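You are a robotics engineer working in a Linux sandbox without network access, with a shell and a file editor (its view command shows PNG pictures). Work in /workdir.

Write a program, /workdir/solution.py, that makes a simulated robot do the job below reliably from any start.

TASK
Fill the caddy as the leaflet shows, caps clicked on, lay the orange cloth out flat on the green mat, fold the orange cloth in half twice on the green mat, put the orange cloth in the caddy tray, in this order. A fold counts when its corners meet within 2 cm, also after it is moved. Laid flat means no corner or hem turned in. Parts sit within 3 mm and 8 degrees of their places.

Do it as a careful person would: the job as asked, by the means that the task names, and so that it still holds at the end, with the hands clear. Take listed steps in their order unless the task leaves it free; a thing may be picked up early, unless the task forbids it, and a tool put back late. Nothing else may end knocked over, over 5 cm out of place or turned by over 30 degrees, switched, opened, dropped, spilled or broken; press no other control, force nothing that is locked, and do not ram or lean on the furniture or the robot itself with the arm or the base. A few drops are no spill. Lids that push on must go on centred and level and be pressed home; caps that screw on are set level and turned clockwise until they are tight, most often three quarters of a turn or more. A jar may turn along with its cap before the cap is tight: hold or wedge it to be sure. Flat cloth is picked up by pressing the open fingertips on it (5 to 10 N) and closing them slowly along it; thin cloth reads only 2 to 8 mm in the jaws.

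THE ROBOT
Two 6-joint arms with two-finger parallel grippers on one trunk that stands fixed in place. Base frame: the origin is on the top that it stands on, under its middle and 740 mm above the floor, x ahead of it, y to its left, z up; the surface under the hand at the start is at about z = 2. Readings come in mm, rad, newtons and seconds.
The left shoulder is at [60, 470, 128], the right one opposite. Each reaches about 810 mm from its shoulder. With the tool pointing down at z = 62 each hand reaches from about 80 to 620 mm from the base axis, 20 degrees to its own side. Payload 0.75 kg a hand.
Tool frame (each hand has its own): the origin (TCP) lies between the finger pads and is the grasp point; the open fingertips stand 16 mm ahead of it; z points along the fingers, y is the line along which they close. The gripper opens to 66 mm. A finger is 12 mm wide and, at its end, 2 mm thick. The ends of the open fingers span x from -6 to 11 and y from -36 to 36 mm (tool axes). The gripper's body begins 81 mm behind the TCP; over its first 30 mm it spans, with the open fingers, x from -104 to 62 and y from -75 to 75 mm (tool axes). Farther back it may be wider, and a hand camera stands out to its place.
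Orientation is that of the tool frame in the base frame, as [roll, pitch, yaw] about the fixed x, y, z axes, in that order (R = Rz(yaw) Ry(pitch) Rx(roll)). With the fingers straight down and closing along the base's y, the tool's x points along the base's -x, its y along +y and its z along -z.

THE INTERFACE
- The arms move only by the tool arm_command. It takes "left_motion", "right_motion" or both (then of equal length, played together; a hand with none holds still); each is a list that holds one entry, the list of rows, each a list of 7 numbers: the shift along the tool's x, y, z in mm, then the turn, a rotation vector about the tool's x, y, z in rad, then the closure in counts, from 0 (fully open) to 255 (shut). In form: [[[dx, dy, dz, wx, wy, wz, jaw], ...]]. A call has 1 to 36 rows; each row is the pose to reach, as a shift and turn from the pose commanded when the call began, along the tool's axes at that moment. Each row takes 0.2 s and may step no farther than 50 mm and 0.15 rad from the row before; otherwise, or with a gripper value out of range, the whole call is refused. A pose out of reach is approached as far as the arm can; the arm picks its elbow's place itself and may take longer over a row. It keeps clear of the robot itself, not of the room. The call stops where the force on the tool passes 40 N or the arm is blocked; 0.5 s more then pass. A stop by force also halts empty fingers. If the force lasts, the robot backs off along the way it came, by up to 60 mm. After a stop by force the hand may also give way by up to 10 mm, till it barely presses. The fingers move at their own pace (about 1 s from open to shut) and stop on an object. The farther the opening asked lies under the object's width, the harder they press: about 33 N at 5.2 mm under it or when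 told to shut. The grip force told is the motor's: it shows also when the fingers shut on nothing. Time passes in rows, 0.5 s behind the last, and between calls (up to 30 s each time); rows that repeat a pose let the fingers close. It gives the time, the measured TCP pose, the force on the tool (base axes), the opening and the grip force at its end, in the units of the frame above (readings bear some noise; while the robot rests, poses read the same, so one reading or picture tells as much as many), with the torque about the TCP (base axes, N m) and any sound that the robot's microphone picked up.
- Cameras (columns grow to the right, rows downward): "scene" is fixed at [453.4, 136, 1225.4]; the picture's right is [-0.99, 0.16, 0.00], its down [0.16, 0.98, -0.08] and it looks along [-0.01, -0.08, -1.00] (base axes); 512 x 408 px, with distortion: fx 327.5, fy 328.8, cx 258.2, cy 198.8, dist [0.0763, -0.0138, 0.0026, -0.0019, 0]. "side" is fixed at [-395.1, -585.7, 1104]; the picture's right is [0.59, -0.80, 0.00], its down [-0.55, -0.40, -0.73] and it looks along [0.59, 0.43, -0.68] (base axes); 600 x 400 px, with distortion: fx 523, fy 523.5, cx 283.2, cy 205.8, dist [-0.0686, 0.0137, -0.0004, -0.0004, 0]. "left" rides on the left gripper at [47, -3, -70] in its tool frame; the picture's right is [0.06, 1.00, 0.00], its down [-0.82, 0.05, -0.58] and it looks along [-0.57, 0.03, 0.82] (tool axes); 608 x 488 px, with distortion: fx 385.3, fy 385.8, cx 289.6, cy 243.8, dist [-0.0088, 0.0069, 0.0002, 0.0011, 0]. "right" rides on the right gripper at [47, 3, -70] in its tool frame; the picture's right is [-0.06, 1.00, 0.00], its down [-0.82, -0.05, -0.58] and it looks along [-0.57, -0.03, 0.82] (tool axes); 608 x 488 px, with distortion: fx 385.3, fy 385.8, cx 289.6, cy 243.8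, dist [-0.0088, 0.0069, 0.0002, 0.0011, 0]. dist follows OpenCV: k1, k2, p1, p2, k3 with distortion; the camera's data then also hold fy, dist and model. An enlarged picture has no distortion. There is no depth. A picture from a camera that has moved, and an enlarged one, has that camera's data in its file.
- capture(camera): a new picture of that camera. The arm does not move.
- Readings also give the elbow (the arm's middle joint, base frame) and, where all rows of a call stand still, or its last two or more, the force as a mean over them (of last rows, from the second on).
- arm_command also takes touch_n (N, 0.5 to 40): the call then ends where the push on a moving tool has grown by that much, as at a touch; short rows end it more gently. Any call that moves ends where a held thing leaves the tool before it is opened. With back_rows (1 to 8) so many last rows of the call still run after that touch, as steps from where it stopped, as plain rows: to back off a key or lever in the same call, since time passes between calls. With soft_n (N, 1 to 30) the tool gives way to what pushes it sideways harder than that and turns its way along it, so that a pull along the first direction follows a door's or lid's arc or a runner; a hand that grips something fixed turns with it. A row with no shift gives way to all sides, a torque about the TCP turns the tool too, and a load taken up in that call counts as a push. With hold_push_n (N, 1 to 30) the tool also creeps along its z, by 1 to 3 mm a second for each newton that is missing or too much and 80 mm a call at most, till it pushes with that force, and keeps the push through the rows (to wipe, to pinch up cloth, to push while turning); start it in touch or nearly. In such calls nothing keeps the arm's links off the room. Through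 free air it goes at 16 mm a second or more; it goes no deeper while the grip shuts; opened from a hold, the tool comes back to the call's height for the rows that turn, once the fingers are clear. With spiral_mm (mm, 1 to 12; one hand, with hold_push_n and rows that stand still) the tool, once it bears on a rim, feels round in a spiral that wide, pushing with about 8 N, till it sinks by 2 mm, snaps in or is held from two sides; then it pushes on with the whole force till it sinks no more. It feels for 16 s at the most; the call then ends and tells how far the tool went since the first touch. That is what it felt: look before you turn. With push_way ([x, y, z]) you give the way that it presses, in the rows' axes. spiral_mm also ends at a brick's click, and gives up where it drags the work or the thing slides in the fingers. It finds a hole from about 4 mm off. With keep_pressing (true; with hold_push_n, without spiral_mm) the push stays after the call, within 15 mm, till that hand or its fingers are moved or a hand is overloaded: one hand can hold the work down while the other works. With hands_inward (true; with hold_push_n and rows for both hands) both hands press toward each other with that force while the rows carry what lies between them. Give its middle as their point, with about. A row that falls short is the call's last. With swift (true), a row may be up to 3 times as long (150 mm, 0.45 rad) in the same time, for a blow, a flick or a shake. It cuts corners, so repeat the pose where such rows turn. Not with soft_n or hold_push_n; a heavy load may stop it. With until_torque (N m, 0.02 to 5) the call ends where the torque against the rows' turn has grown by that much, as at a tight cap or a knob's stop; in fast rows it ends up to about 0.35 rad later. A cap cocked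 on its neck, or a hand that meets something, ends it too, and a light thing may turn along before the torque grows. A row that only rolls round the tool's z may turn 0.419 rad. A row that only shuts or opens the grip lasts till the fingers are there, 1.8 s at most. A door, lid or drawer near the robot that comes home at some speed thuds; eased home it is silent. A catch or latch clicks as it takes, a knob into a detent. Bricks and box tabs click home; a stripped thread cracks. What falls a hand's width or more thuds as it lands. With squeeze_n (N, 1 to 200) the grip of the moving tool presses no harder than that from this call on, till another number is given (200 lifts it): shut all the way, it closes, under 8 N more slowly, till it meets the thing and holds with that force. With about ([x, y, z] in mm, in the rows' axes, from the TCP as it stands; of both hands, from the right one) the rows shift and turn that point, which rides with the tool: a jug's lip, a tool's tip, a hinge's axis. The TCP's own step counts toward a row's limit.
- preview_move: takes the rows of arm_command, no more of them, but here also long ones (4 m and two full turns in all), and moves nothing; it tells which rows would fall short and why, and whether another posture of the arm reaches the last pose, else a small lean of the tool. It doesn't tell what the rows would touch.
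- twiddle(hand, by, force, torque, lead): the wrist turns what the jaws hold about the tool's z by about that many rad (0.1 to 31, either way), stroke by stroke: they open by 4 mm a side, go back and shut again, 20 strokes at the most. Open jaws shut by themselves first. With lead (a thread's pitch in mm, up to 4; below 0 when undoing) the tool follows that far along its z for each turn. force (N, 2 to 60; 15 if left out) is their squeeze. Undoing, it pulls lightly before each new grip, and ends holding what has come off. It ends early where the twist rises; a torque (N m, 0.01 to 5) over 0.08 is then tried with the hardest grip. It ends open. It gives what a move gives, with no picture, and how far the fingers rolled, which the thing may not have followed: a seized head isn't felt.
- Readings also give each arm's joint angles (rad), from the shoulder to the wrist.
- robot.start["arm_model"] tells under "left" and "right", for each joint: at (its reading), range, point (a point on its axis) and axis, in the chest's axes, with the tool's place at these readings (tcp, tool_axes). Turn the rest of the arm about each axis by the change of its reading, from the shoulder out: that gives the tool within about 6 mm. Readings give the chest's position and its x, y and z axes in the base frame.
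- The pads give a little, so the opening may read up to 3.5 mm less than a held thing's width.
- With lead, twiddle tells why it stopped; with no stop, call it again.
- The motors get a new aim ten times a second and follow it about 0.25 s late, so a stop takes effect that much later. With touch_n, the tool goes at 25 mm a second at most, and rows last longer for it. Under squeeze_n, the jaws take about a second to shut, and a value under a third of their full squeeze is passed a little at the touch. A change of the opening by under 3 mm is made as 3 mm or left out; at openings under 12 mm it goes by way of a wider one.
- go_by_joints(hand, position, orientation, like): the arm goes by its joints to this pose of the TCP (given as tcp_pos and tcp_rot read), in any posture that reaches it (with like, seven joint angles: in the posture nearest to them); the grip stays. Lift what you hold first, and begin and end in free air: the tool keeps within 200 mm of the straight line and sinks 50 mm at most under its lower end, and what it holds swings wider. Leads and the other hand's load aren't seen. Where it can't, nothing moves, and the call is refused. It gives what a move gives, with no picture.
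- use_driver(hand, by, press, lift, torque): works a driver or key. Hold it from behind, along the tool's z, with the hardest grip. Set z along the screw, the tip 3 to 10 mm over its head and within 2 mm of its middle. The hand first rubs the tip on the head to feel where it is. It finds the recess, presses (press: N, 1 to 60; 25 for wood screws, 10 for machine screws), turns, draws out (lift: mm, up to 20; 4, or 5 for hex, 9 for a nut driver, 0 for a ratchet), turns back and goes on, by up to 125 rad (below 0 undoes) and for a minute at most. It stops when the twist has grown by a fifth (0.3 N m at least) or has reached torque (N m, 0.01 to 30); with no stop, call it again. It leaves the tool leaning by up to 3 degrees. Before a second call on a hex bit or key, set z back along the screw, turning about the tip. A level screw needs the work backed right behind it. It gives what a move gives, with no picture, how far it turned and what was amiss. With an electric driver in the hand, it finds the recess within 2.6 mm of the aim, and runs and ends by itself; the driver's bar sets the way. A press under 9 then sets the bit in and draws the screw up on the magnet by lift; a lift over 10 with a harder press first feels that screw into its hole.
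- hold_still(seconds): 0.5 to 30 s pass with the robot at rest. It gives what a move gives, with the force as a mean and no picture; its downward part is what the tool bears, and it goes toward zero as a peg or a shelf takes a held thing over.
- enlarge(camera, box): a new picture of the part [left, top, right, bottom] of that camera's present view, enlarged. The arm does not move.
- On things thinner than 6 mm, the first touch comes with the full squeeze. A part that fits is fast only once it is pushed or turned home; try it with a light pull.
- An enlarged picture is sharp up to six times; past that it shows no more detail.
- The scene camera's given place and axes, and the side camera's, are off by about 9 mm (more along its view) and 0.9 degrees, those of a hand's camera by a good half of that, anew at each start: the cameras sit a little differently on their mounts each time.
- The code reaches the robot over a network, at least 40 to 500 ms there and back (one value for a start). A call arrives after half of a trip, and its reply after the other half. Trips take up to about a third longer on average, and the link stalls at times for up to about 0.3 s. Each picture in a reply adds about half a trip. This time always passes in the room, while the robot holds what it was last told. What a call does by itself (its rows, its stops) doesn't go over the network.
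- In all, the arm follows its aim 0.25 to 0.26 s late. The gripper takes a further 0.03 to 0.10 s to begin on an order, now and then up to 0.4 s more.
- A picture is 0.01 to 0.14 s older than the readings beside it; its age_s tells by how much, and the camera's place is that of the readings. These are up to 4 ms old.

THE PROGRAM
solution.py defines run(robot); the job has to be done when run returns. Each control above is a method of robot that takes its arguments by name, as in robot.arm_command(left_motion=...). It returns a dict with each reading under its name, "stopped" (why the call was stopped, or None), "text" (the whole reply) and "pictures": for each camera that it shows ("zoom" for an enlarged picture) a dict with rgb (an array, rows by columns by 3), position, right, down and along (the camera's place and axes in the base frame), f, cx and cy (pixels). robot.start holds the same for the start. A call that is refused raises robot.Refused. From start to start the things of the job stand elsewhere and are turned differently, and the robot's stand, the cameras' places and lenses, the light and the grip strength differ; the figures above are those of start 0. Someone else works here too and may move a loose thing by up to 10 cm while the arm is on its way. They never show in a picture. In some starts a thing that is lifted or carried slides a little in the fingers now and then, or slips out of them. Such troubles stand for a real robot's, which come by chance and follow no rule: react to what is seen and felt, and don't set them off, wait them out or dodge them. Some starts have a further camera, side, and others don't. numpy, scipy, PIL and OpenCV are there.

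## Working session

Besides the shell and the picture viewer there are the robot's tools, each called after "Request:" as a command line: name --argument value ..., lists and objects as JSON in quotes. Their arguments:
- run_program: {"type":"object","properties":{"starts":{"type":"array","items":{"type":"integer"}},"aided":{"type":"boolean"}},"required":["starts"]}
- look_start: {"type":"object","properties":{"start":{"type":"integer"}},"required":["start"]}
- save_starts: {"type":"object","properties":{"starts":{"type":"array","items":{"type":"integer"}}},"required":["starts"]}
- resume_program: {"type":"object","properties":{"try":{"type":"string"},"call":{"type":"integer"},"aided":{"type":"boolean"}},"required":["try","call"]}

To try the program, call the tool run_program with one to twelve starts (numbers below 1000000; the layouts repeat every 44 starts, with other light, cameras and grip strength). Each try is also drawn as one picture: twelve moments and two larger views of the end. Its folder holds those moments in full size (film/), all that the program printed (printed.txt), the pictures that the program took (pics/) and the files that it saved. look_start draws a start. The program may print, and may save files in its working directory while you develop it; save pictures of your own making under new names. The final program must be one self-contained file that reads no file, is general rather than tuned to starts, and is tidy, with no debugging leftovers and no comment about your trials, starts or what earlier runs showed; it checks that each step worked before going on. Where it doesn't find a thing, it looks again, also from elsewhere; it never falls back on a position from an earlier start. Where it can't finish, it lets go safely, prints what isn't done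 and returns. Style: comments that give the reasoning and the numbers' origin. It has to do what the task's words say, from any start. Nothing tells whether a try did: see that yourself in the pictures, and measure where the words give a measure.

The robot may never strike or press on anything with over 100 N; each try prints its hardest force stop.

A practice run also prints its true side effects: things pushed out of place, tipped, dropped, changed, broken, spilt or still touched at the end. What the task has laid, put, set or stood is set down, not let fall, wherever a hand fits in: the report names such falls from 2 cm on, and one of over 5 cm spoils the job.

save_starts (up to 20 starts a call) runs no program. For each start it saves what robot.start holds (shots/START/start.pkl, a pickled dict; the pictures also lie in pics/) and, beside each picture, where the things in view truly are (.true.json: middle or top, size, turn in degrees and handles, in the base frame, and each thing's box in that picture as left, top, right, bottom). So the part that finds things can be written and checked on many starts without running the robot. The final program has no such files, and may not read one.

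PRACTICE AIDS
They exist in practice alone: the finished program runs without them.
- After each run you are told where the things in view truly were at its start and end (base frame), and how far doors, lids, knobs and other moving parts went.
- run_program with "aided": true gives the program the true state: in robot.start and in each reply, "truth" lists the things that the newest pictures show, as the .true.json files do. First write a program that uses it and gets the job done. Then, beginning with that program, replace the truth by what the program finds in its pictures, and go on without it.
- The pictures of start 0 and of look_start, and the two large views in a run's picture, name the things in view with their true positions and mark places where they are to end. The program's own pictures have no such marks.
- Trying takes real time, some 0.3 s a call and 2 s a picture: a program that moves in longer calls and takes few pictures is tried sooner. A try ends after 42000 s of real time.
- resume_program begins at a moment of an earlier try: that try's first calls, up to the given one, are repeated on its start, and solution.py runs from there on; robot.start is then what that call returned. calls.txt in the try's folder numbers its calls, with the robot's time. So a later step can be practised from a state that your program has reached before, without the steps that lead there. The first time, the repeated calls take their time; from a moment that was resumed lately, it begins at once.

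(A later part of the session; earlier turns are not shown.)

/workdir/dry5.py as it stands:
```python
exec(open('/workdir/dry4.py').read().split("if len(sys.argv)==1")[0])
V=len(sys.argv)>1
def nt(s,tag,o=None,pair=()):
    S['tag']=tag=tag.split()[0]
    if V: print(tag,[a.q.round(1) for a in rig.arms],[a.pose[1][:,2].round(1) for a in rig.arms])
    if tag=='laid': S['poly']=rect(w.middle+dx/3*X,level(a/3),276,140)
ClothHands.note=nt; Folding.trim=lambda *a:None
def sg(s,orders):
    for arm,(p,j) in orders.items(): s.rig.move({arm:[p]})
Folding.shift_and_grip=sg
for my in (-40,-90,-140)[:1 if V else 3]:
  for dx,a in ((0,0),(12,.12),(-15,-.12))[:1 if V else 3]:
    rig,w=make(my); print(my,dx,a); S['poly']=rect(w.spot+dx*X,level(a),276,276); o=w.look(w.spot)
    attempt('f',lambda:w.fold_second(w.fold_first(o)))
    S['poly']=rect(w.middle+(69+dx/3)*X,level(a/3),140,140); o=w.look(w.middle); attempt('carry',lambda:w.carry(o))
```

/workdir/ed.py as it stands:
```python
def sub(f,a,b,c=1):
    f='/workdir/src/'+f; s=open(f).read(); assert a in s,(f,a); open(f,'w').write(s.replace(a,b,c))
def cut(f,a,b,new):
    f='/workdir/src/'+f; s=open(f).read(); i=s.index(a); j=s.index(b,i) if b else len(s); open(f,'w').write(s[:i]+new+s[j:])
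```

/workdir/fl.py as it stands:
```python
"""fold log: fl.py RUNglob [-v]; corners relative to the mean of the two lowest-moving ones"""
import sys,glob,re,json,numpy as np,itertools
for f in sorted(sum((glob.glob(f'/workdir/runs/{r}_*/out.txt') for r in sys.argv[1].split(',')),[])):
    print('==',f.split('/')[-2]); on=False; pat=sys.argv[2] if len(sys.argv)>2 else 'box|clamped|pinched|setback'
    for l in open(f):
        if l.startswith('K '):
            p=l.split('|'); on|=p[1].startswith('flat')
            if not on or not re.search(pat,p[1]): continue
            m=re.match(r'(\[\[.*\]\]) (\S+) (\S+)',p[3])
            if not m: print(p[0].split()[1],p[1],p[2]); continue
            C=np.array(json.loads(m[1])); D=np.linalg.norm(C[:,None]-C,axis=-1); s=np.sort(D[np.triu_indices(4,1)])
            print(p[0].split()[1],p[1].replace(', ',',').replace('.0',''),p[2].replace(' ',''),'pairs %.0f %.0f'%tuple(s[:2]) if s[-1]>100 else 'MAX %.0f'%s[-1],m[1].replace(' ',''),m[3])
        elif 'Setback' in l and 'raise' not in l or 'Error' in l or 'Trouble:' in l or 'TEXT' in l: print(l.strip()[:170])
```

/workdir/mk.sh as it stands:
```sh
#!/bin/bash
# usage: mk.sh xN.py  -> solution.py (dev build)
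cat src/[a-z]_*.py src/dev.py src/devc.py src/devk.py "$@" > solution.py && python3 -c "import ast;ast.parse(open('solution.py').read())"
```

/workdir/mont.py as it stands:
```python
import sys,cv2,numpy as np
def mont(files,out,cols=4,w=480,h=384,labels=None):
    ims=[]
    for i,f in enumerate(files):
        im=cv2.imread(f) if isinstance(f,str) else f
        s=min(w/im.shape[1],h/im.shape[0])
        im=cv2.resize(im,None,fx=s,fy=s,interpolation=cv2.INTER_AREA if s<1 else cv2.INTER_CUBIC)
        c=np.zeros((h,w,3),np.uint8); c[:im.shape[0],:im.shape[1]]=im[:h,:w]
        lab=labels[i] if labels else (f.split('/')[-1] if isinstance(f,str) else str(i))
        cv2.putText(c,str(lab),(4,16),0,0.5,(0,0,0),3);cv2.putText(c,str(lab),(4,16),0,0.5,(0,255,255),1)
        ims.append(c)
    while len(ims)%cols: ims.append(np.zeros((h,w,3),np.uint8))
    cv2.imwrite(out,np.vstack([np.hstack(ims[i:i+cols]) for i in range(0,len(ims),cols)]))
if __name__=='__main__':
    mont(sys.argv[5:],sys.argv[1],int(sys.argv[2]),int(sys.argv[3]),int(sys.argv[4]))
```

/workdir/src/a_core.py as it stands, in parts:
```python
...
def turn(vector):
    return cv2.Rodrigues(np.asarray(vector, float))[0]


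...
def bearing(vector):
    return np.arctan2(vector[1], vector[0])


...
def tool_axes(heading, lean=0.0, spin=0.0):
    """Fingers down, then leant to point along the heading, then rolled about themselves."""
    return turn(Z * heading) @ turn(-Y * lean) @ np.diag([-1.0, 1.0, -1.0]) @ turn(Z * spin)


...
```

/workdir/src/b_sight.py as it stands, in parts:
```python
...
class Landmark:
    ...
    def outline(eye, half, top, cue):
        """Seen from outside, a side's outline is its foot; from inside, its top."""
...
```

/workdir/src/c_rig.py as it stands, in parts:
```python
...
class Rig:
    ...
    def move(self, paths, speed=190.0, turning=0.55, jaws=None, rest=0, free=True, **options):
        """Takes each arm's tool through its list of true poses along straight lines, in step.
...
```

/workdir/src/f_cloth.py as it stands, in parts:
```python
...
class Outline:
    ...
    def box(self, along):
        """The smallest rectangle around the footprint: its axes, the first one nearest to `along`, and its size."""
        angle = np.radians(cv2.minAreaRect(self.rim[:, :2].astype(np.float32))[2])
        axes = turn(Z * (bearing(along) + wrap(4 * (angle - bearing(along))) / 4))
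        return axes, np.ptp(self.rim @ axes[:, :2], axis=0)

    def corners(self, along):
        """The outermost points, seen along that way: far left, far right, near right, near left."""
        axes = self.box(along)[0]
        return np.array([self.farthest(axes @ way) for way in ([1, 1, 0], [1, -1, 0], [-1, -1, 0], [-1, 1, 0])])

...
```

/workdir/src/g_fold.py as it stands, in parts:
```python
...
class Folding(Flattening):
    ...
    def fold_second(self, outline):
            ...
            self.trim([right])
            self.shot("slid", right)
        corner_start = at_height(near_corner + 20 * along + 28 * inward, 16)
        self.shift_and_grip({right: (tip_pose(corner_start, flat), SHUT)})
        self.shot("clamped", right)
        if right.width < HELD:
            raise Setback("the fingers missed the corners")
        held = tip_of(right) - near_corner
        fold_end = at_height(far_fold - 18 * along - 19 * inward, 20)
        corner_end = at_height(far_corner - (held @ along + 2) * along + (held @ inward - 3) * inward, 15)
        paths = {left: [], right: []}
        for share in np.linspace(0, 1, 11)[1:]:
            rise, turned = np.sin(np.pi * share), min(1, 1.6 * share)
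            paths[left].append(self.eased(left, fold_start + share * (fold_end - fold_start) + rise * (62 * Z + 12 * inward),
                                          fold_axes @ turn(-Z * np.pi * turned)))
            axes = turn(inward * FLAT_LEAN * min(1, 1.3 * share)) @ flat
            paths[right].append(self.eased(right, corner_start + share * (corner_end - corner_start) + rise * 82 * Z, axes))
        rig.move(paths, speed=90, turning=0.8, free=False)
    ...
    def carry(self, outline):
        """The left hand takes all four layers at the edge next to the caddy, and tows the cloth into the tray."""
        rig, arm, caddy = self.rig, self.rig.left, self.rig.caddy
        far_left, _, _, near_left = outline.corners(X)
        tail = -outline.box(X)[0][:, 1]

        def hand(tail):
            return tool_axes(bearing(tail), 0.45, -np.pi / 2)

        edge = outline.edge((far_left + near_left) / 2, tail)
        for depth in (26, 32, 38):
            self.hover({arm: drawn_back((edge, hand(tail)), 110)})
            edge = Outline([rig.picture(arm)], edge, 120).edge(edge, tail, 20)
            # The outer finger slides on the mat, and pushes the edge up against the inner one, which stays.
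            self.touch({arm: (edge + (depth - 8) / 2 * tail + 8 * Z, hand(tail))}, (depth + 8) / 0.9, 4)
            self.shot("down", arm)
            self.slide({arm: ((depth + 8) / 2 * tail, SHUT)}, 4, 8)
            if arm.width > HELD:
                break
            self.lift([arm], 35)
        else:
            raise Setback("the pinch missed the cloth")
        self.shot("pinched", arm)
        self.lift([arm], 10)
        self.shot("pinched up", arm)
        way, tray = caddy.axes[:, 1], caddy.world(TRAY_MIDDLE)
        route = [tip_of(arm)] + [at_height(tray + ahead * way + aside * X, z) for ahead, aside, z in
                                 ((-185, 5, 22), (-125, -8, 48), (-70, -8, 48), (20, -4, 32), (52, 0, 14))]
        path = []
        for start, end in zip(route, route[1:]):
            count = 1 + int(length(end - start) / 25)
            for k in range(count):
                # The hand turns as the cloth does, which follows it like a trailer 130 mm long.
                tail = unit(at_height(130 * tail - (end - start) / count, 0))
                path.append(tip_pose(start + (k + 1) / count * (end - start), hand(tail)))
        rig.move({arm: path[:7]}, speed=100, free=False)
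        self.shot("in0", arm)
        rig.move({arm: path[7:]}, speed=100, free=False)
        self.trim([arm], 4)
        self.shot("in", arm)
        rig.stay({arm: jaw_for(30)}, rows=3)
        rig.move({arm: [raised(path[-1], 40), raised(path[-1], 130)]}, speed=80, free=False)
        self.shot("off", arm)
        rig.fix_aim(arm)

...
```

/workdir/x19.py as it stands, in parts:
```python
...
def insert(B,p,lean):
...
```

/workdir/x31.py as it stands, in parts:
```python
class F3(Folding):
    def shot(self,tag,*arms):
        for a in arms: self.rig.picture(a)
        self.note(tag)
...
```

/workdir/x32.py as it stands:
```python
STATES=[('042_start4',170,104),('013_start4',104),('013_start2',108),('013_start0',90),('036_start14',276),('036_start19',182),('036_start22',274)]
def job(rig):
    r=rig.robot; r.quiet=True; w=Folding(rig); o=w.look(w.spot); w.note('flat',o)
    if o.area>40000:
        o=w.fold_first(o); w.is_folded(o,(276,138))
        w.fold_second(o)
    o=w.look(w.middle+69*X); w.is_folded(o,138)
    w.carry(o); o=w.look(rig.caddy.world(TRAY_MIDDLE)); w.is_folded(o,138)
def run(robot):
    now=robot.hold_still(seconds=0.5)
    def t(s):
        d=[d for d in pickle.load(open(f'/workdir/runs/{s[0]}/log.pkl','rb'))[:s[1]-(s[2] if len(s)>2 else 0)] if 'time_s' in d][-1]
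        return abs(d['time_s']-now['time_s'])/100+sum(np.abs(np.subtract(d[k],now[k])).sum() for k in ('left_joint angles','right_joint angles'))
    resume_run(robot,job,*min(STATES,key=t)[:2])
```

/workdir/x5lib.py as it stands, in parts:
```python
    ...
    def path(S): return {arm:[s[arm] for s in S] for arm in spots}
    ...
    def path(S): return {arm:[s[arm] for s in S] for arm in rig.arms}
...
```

Request:
resume_program --try "042_start4" --call 171 --aided true

```text
start 4: the program ran to its end; ended at 354 s after 33 calls; force stops 0; side effects: none; picture: runs/045_start4/film.png
truly, at the start (base frame, mm): screen spray middle [591.0, 235.0, 45.0], turned 178.0 degrees; putty pot middle [669.0, 275.0, 22.0], turned -3.0 degrees; red dust brush middle [560.0, 317.0, 39.0], turned -81.0 degrees; yellow swab tube middle [461.0, 411.0, 35.0], turned 150.0 degrees; teal spray cap middle [656.0, -19.0, 13.0], turned -50.0 degrees; purple pot cap middle [680.0, 442.0, 5.0], turned -62.0 degrees; black tube cap middle [689.0, 157.0, 7.0], turned 75.0 degrees; orange cloth middle [283.0, -396.0, 15.0], its own corners [[262.0, -416.0, 1.0], [351.0, -465.0, 1.0], [293.0, -464.0, 33.0], [276.0, -298.0, 1.0]], 21% lying open; green mat top [374.0, -40.0, 2.0], turned -90.0 degrees; caddy tray top [306.0, 280.0, 4.0], turned -90.0 degrees; yellow mended phone middle [467.0, 755.0, 77.0], turned -90.0 degrees; green mended phone middle [467.0, 675.0, 77.0], turned -90.0 degrees; test charger middle [345.0, 795.0, 19.0], turned -90.0 degrees; blue mended phone middle [467.0, 835.0, 77.0], turned -90.0 degrees; black mended phone middle [467.0, 595.0, 77.0], turned -90.0 degrees; charging lead plug middle [324.0, 602.0, 4.0], turned 0.0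 degrees
truly, at the end (base frame, mm): screen spray middle [591.0, 235.0, 45.0], turned 178.0 degrees; putty pot middle [669.0, 275.0, 22.0], turned -3.0 degrees; red dust brush middle [560.0, 317.0, 39.0], turned -81.0 degrees; yellow swab tube middle [461.0, 411.0, 35.0], turned 150.0 degrees; teal spray cap middle [656.0, -19.0, 13.0], turned -50.0 degrees; purple pot cap middle [680.0, 442.0, 5.0], turned -62.0 degrees; black tube cap middle [689.0, 157.0, 7.0], turned 75.0 degrees; orange cloth middle [309.0, 238.0, 15.0], its own corners [[401.0, 251.0, 10.0], [401.0, 238.0, 10.0], [280.0, 116.0, 3.0], [247.0, 117.0, 5.0]], 35% lying open; green mat top [374.0, -40.0, 2.0], turned -90.0 degrees; caddy tray top [306.0, 280.0, 4.0], turned -90.0 degrees; white charging lead middle [225.0, 494.0, 2.0]; white charging lead middle [303.0, 494.0, 2.0]; care caddy middle [337.0, 280.0, 12.0], turned -90.0 degrees; charging lead plug middle [204.0, 602.0, 4.0], turned 0.0 degrees; white charging lead middle [381.0, 494.0, 2.0]; charging lead plug middle [246.0, 602.0, 4.0], turned 0.0 degrees
```

```bash
cd /workdir; python3 fl.py 045 'box|down|pinched|^in' | head -40; cd runs/045_start4/pics; python3 /workdir/mont.py /workdir/v/a.png 4 400 320 $(ls *.png | tail -n 9 | head -8)
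```

```text
== 045_start4
#176 box [141. 139.] fill 0.975 hidden 0  [65.7,65.9] MAX 10 [[482,-163,10],[487,-159,8],[489,-159,4],[488,-160,3]] 19.0
#184 down [431,-28,,13] [,296,-398,,265]  [38.0,65.9] MAX 10 [[482,-163,10],[487,-159,8],[489,-159,4],[488,-160,3]] 19.0
#186 pinched [430,-51,,,9] [,296,-398,,265]  [8.6,65.9] MAX 12 [[484,-165,9],[489,-160,7],[492,-159,3],[488,-161,3]] 34.0
#189 pinched up [430,-51,,18] [,296,-398,,266]  [8.2,65.9] MAX 12 [[484,-165,9],[489,-160,7],[492,-159,3],[488,-161,3]] 34.0
#191 in0 [331,,78,,21] [,296,-398,,265]  [8.4,65.9] pairs 13 34 [[456,38,6],[463,27,3],[443,-110,4],[419,-132,12]] 37.0
#195 in [311,334,,13] [,295,-398,,265]  [8.4,65.9] pairs 13 33 [[408,250,10],[408,237,10],[287,116,3],[254,117,6]] 47.0
#202 box [144. 259.] fill 0.685 hidden 0  [65.9,65.9] pairs 13 33 [[408,250,10],[408,237,10],[287,115,3],[254,116,5]] 45.0
```

View /workdir/v/a.png

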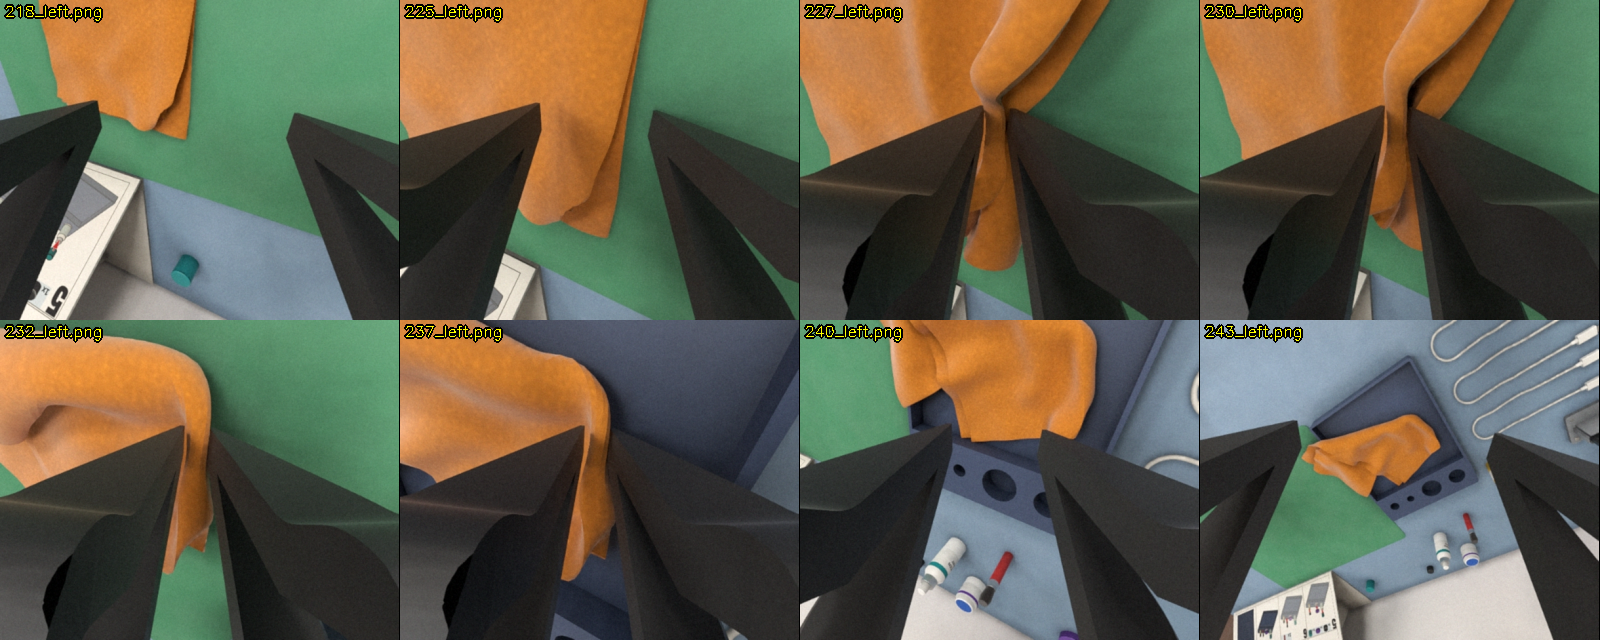

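```bash
cd /workdir; python3 - <<'E'
import sys; sys.path.insert(0,'/workdir')
from ed import *
cut('g_fold.py','        far_left, _, _, near_left = outline.corners(X)\n        tail = -outline','        for depth in (26','''        _, _, near_right, near_left = outline.corners(X)
        tail = outline.box(X)[0][:, 0]

        def hand(tail):
            """The fingers close across the fold, the outer one lower.  For the reach's sake they lean along it too."""
            return turn(Z * bearing(tail)) @ turn(-Y * 0.45) @ turn(-X * 0.35 * tail[0] ** 2) @ tool_axes(np.pi / 2)

        edge = outline.edge((near_right + near_left) / 2, tail)
''')
sub('g_fold.py','takes all four layers at the edge next to the caddy,','takes the second fold, which ties all layers together,')
sub('g_fold.py','130 mm long','160 mm long'); sub('g_fold.py','130 * tail','160 * tail')
sub('g_fold.py','((-185, 5, 22), (-125, -8, 48), (-70, -8, 48), (20, -4, 32), (52, 0, 14))','((-200, 20, 20), (-125, -12, 48), (-70, -15, 48), (20, -15, 32), (52, -15, 14))')
E
./mk.sh x32.py; python3 dry5.py 2>&1 | grep -v in0 | head -20
```

```text
-40 0 0
-40 12 0.12
-40 -15 -0.12
-90 0 0
-90 12 0.12
-90 -15 -0.12
-140 0 0
-140 12 0.12
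  TROUBLE f f a hand has no room there [36, 14, 2246, 1960] 
-140 -15 -0.12
```

Request:
resume_program --try "042_start4" --call 171 --aided true

```text
start 4: the program ran to its end; ended at 355 s after 32 calls; force stops 0; side effects: none; picture: runs/046_start4/film.png
truly, at the start (base frame, mm): screen spray middle [591.0, 235.0, 45.0], turned 178.0 degrees; putty pot middle [669.0, 275.0, 22.0], turned -3.0 degrees; red dust brush middle [560.0, 317.0, 39.0], turned -81.0 degrees; yellow swab tube middle [461.0, 411.0, 35.0], turned 150.0 degrees; teal spray cap middle [656.0, -19.0, 13.0], turned -50.0 degrees; purple pot cap middle [680.0, 442.0, 5.0], turned -62.0 degrees; black tube cap middle [689.0, 157.0, 7.0], turned 75.0 degrees; orange cloth middle [283.0, -396.0, 15.0], its own corners [[262.0, -416.0, 1.0], [351.0, -465.0, 1.0], [293.0, -464.0, 33.0], [276.0, -298.0, 1.0]], 21% lying open; green mat top [374.0, -40.0, 2.0], turned -90.0 degrees; caddy tray top [306.0, 280.0, 4.0], turned -90.0 degrees; yellow mended phone middle [467.0, 755.0, 77.0], turned -90.0 degrees; green mended phone middle [467.0, 675.0, 77.0], turned -90.0 degrees; test charger middle [345.0, 795.0, 19.0], turned -90.0 degrees; blue mended phone middle [467.0, 835.0, 77.0], turned -90.0 degrees; black mended phone middle [467.0, 595.0, 77.0], turned -90.0 degrees; charging lead plug middle [324.0, 602.0, 4.0], turned 0.0 degrees
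truly, at the end (base frame, mm): screen spray middle [591.0, 235.0, 45.0], turned 178.0 degrees; putty pot middle [669.0, 275.0, 22.0], turned -3.0 degrees; red dust brush middle [560.0, 317.0, 39.0], turned -81.0 degrees; yellow swab tube middle [461.0, 411.0, 35.0], turned 150.0 degrees; teal spray cap middle [656.0, -19.0, 13.0], turned -50.0 degrees; purple pot cap middle [680.0, 442.0, 5.0], turned -62.0 degrees; black tube cap middle [689.0, 157.0, 7.0], turned 75.0 degrees; orange cloth middle [321.0, 278.0, 8.0], its own corners [[289.0, 201.0, 10.0], [295.0, 200.0, 9.0], [291.0, 185.0, 10.0], [289.0, 184.0, 9.0]], 27% lying open; green mat top [374.0, -40.0, 2.0], turned -90.0 degrees; caddy tray top [306.0, 280.0, 4.0], turned -90.0 degrees; white charging lead middle [225.0, 494.0, 2.0]; white charging lead middle [303.0, 494.0, 2.0]; care caddy middle [337.0, 280.0, 12.0], turned -90.0 degrees; charging lead plug middle [204.0, 602.0, 4.0], turned 0.0 degrees; white charging lead middle [381.0, 494.0, 2.0]; charging lead plug middle [246.0, 602.0, 4.0], turned 0.0 degrees
```

```bash
cd /workdir; python3 fl.py 046 'box|down|pinched|^in' | head -40; cd runs/046_start4/pics; python3 /workdir/mont.py /workdir/v/a.png 3 400 320 $(ls *.png | tail -n 8 | sed -n '1,2p;4,7p')
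```

```text
== 046_start4
#176 box [141. 138.] fill 0.979 hidden 0  [65.7,65.9] MAX 10 [[482,-163,10],[487,-159,8],[489,-159,4],[488,-160,3]] 19.0
#185 down [363,-87,,14] [,295,-396,,266]  [37.8,65.9] MAX 10 [[482,-163,10],[487,-159,8],[489,-159,4],[488,-160,3]] 19.0
#187 pinched [376,-93,,,9] [,295,-396,,265]  [3.0,65.9] MAX 13 [[480,-163,9],[485,-160,7],[492,-161,4],[490,-162,3]] 34.0
#190 pinched up [377,-97,,21] [,295,-396,,265]  [2.7,65.9] MAX 10 [[484,-163,9],[487,-160,8],[493,-161,4],[491,-162,3]] 41.0
#192 in0 [337,,56,,21] [,295,-396,,266]  [2.7,65.9] MAX 17 [[382,-63,7],[386,-62,6],[389,-78,5],[387,-79,3]] 45.0
#194 in [299,332,,15] [,294,-397,,265]  [2.9,65.9] MAX 16 [[296,200,10],[302,199,9],[298,184,10],[296,184,9]] 43.0
#201 box [150. 144.] fill 0.928 hidden 0  [65.9,65.9] MAX 17 [[296,200,10],[302,199,9],[298,184,10],[296,183,9]] 28.0
```

View /workdir/v/a.png

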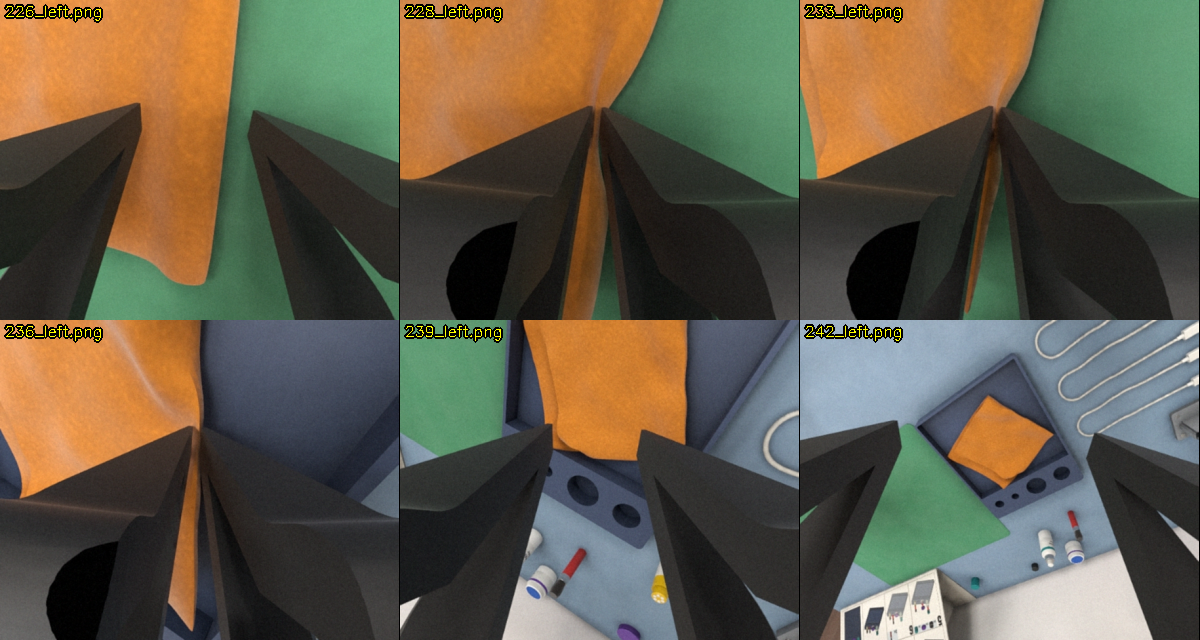

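```bash
cd /workdir; python3 - <<'E'
import sys; sys.path.insert(0,'/workdir')
from ed import *
sub('g_fold.py','160 mm long','200 mm long'); sub('g_fold.py','160 * tail','200 * tail')
sub('g_fold.py','((-200, 20, 20), (-125, -12, 48), (-70, -15, 48), (20, -15, 32), (52, -15, 14))','(((edge - tray) @ way + 25, -30, 18), (-190, -16, 20), (-125, -8, 46), (-70, -5, 46), (20, -5, 32), (58, -12, 14))')
sub('g_fold.py','SHUT)}, 4, 8)','SHUT)}, 4, 11)')
sub('g_fold.py','(held @ along + 2) * along','(held @ along - 4) * along')
sub('g_fold.py','far_fold - 18 * along - 19 * inward','far_fold - 13 * along - 17 * inward')
sub('g_fold.py','''        rig.move({arm: path[:7]}, speed=100, free=False)
        self.shot("in0", arm)
        rig.move({arm: path[7:]}, speed=100, free=False)
''','''        rig.move({arm: path}, speed=100, free=False)
''')
sub('g_fold.py','''        self.shot("pinched up", arm)
''','')
E
cat cz.py | head -20; cat plan.py | head -30; python3 kl.py 036 all 'square' | cut -c1-110 | awk 'NR<=110' | grep -v "square 0.[0-7]" | head -70
```

```text
# cz.py run_start:call:corner ... : close crops of a corner in all cameras of a saved outline -> v/a.png
from plan import *
ims=[];lab=[]
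for a in sys.argv[1:]:
    r,n,k=a.split(':'); d=pickle.load(open(f'runs/{r}/o{int(n):03d}.pkl','rb')); c=d['C'][int(k)]
    best=max(cams_of(d),key=lambda cam:orange(ortho(cam,c,50,1.)[0][...,::-1].copy()).sum())
    im,px=ortho(best,c,60,.5); cv2.circle(im,px(c),3,(255,0,0),1); ims.append(im); lab.append(a[9:]+' z%d'%c[2])
mont(ims,'v/a.png',6,240,240,lab)
# plan.py RUNPREFIX starts... : plan views of saved outlines (o*.pkl) with true corners -> v/a.png
from off import *
from mont import mont
def cams_of(d):
    out=[]
    for c in d['cams']:
        k=Camera.__new__(Camera); k.__dict__.update(c); out.append(k)
    return out
def ortho(cam,mid,half=215,cell=1.,z=3):
    n=int(2*half/cell); g=np.indices((n,n))*cell; P=np.stack([mid[0]+half-g[0],mid[1]+half-g[1],np.full((n,n),z)],-1); u=cam.project(P).astype(np.float32)
    return cv2.remap(cam.rgb[...,::-1],u[...,0],u[...,1],cv2.INTER_LINEAR),(lambda p:(int((mid[1]+half-p[1])/cell),int((mid[0]+half-p[0])/cell)))
def show(f,half=215):
    d=pickle.load(open(f,'rb')); cams=cams_of(d); o=Outline(cams,d['around']); mid=(o.rim.max(0)+o.rim.min(0))/2
    k=int(np.argmax([(c&o.mask).sum() for c in o.covered])); im,px=ortho(cams[k],mid,half)
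    for p in o.rim[::5]: cv2.circle(im,px(p),0,(255,255,255))
    for i,c in enumerate(d['C']): cv2.circle(im,px(c),4,(255,0,0),1); cv2.putText(im,str(i),px(c+[4,-4,0]),0,.5,(255,0,0),2)
    for a,b in d['marks']: cv2.circle(im,px(a),9,(0,0,255),2)
    return im
if __name__=='__main__':
    ims=[];lab=[]; cols=int(os.environ.get('COLS',6)); skip=int(os.environ.get('SKIP',1))
    for s in sys.argv[2:]:
        fs=sorted(glob.glob(f'runs/{sys.argv[1]}_start{s}/o*.pkl'))[skip:skip+cols]
        ims+=[show(f) for f in fs]+[np.zeros((9,9,3),np.uint8)]*(cols-len(fs)); lab+=[f'{s} {f[-7:-4]}' for f in fs]+['']*(cols-len(fs))
    w=int(os.environ.get('W',270)); mont(ims,'v/a.png',cols,w,w,lab)
12  VARIANT 5 14
  #148 square 0.913 sides [250. 253. 273. 263.] flaws [2.4 1.7 0.3 3.1] hidden 0 [66.0, 66.0] [[232,-147,3],[2
  #173 square 0.920 sides [271. 268. 268. 265.] flaws [1.1 1.2 2.  0.9] hidden 0 [66.0, 66.0] [[234,-139,3],[2
  #197 square 0.957 sides [262. 264. 276. 264.] flaws [1.  0.7 1.1 5. ] hidden 0 [66.0, 66.0] [[219,-142,3],[2
  #224 square 0.944 sides [272. 271. 271. 250.] flaws [0.7 0.9 2.6 2.4] hidden 3 [66.0, 66.0] [[219,-142,3],[2
  #244 square 0.911 sides [280. 247. 272. 260.] flaws [6.6 1.5 0.9 3.7] hidden 0 [66.0, 66.0] [[227,-145,3],[2
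  #271 square 0.940 sides [273. 254. 270. 256.] flaws [1.3 0.8 1.3 1.9] hidden 0 [66.0, 66.0] [[229,-142,3],[2
  #292 square 0.922 sides [265. 254. 262. 271.] flaws [1.8 2.2 0.4 2.3] hidden 0 [66.0, 66.0] [[237,-145,3],[2
  #319 square 0.953 sides [272. 270. 272. 265.] flaws [1.1 0.9 1.7 0.9] hidden 0 [66.0, 66.0] [[237,-145,3],[2
14  VARIANT 5 14
  #148 square 0.957 sides [259. 263. 266. 270.] flaws [0.9 2.4 0.7 0.7] hidden 7 [66.0, 66.0] [[470,134,7],[47
  #177 square 0.947 sides [267. 258. 276. 271.] flaws [1.3 3.2 1.1 1.2] hidden 0 [65.7, 66.0] [[479,130,5],[47
  #199 square 0.964 sides [268. 257. 266. 273.] flaws [0.9 2.1 2.  0.9] hidden 0 [66.0, 66.0] [[487,124,3],[48
  #225 square 0.950 sides [274. 271. 267. 268.] flaws [0.6 1.4 1.9 0.9] hidden 0 [66.0, 66.0] [[498,123,3],[49
  #248 square 0.938 sides [268. 267. 256. 268.] flaws [1.7 1.1 0.6 1.3] hidden 0 [66.0, 66.0] [[211,116,3],[47
  #276 square 0.987 sides [273. 272. 272. 273.] flaws [1.  0.5 0.7 1. ] hidden 0 [65.4, 66.0] [[210,118,3],[48
15  VARIANT 0 14
  #260 square 0.958 sides [271. 264. 260. 257.] flaws [0.8 2.3 1.1 4.5] hidden 0 [65.9, 65.9] [[496,137,9],[47
  #287 square 0.953 sides [258. 271. 257. 270.] flaws [0.9 2.6 1.5 3.8] hidden 1 [65.9, 65.9] [[497,137,3],[47
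17  VARIANT 5 30
18  VARIANT 0 30
  #220 square 0.848 sides [224. 254. 271. 234.] flaws [3.4 1.2 3.1 1.6] hidden 0 [65.9, 65.5] [[504,-133,5],[4
19  VARIANT 5 14
  #102 square 0.886 sides [254. 252. 259. 260.] flaws [2.1 2.4 0.5 0.3] hidden 0 [66.0, 66.0] [[238,-146,3],[2
  #129 square 0.911 sides [270. 267. 261. 263.] flaws [1.2 1.3 1.6 0.7] hidden 0 [65.8, 66.0] [[238,-148,3],[2
  #152 square 0.940 sides [270. 269. 265. 265.] flaws [0.6 0.8 0.7 2.1] hidden 5 [65.5, 65.7] [[495,-161,3],[2
  #182 square 0.969 sides [275. 269. 273. 272.] flaws [0.8 1.2 0.5 0.3] hidden 0 [66.0, 66.0] [[483,-150,3],[2
20  VARIANT 0 14
  #237 square 0.841 sides [208. 261. 257. 249.] flaws [1.2 0.8 0.7 5.1] hidden 0 [65.8, 66.1] [[223,-133,3],[2
  #250 square 0.854 sides [216. 261. 257. 250.] flaws [0.9 1.2 0.8 5.1] hidden 0 [65.8, 66.1] [[223,-133,3],[2
  #271 square 0.872 sides [235. 254. 264. 273.] flaws [1.6 1.1 0.7 6.7] hidden 0 [65.8, 66.1] [[231,-116,3],[2
  #299 square 0.874 sides [238. 260. 270. 269.] flaws [1.6 0.8 1.3 2. ] hidden 0 [65.5, 65.8] [[220,-108,3],[2
22  VARIANT 0 14
  #104 square 0.917 sides [260. 257. 265. 261.] flaws [1.2 1.1 0.4 1.5] hidden 0 [65.9, 65.8] [[236,-161,3],[2
  #130 square 0.933 sides [270. 271. 268. 258.] flaws [1.  1.  2.2 0.5] hidden 0 [65.4, 65.9] [[234,-158,3],[2
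  #153 square 0.893 sides [261. 265. 233. 265.] flaws [0.6 1.  2.3 1.5] hidden 1 [65.6, 65.9] [[452,-158,3],[2
  #183 square 0.970 sides [273. 271. 256. 273.] flaws [0.5 1.6 1.1 0.9] hidden 0 [65.6, 65.4] [[459,-163,3],[2
  #198 square 0.970 sides [274. 270. 257. 273.] flaws [0.7 1.6 0.8 0.3] hidden 0 [65.6, 65.4] [[459,-163,3],[2
  #224 square 0.971 sides [271. 271. 262. 271.] flaws [0.5 1.  0.5 1.3] hidden 0 [65.9, 65.9] [[459,-167,3],[2
  #245 square 0.923 sides [253. 264. 249. 261.] flaws [1.9 3.  1.8 1. ] hidden 1 [65.9, 65.9] [[504,-143,3],[2
  #274 square 0.980 sides [270. 268. 270. 272.] flaws [0.9 1.6 0.4 0.6] hidden 0 [65.9, 65.6] [[513,-148,3],[2
```

```bash
cd /workdir; COLS=7 W=270 python3 plan.py 036 12 15 18 20 17 2>&1 | tail -3
```

```text
(no output)
```

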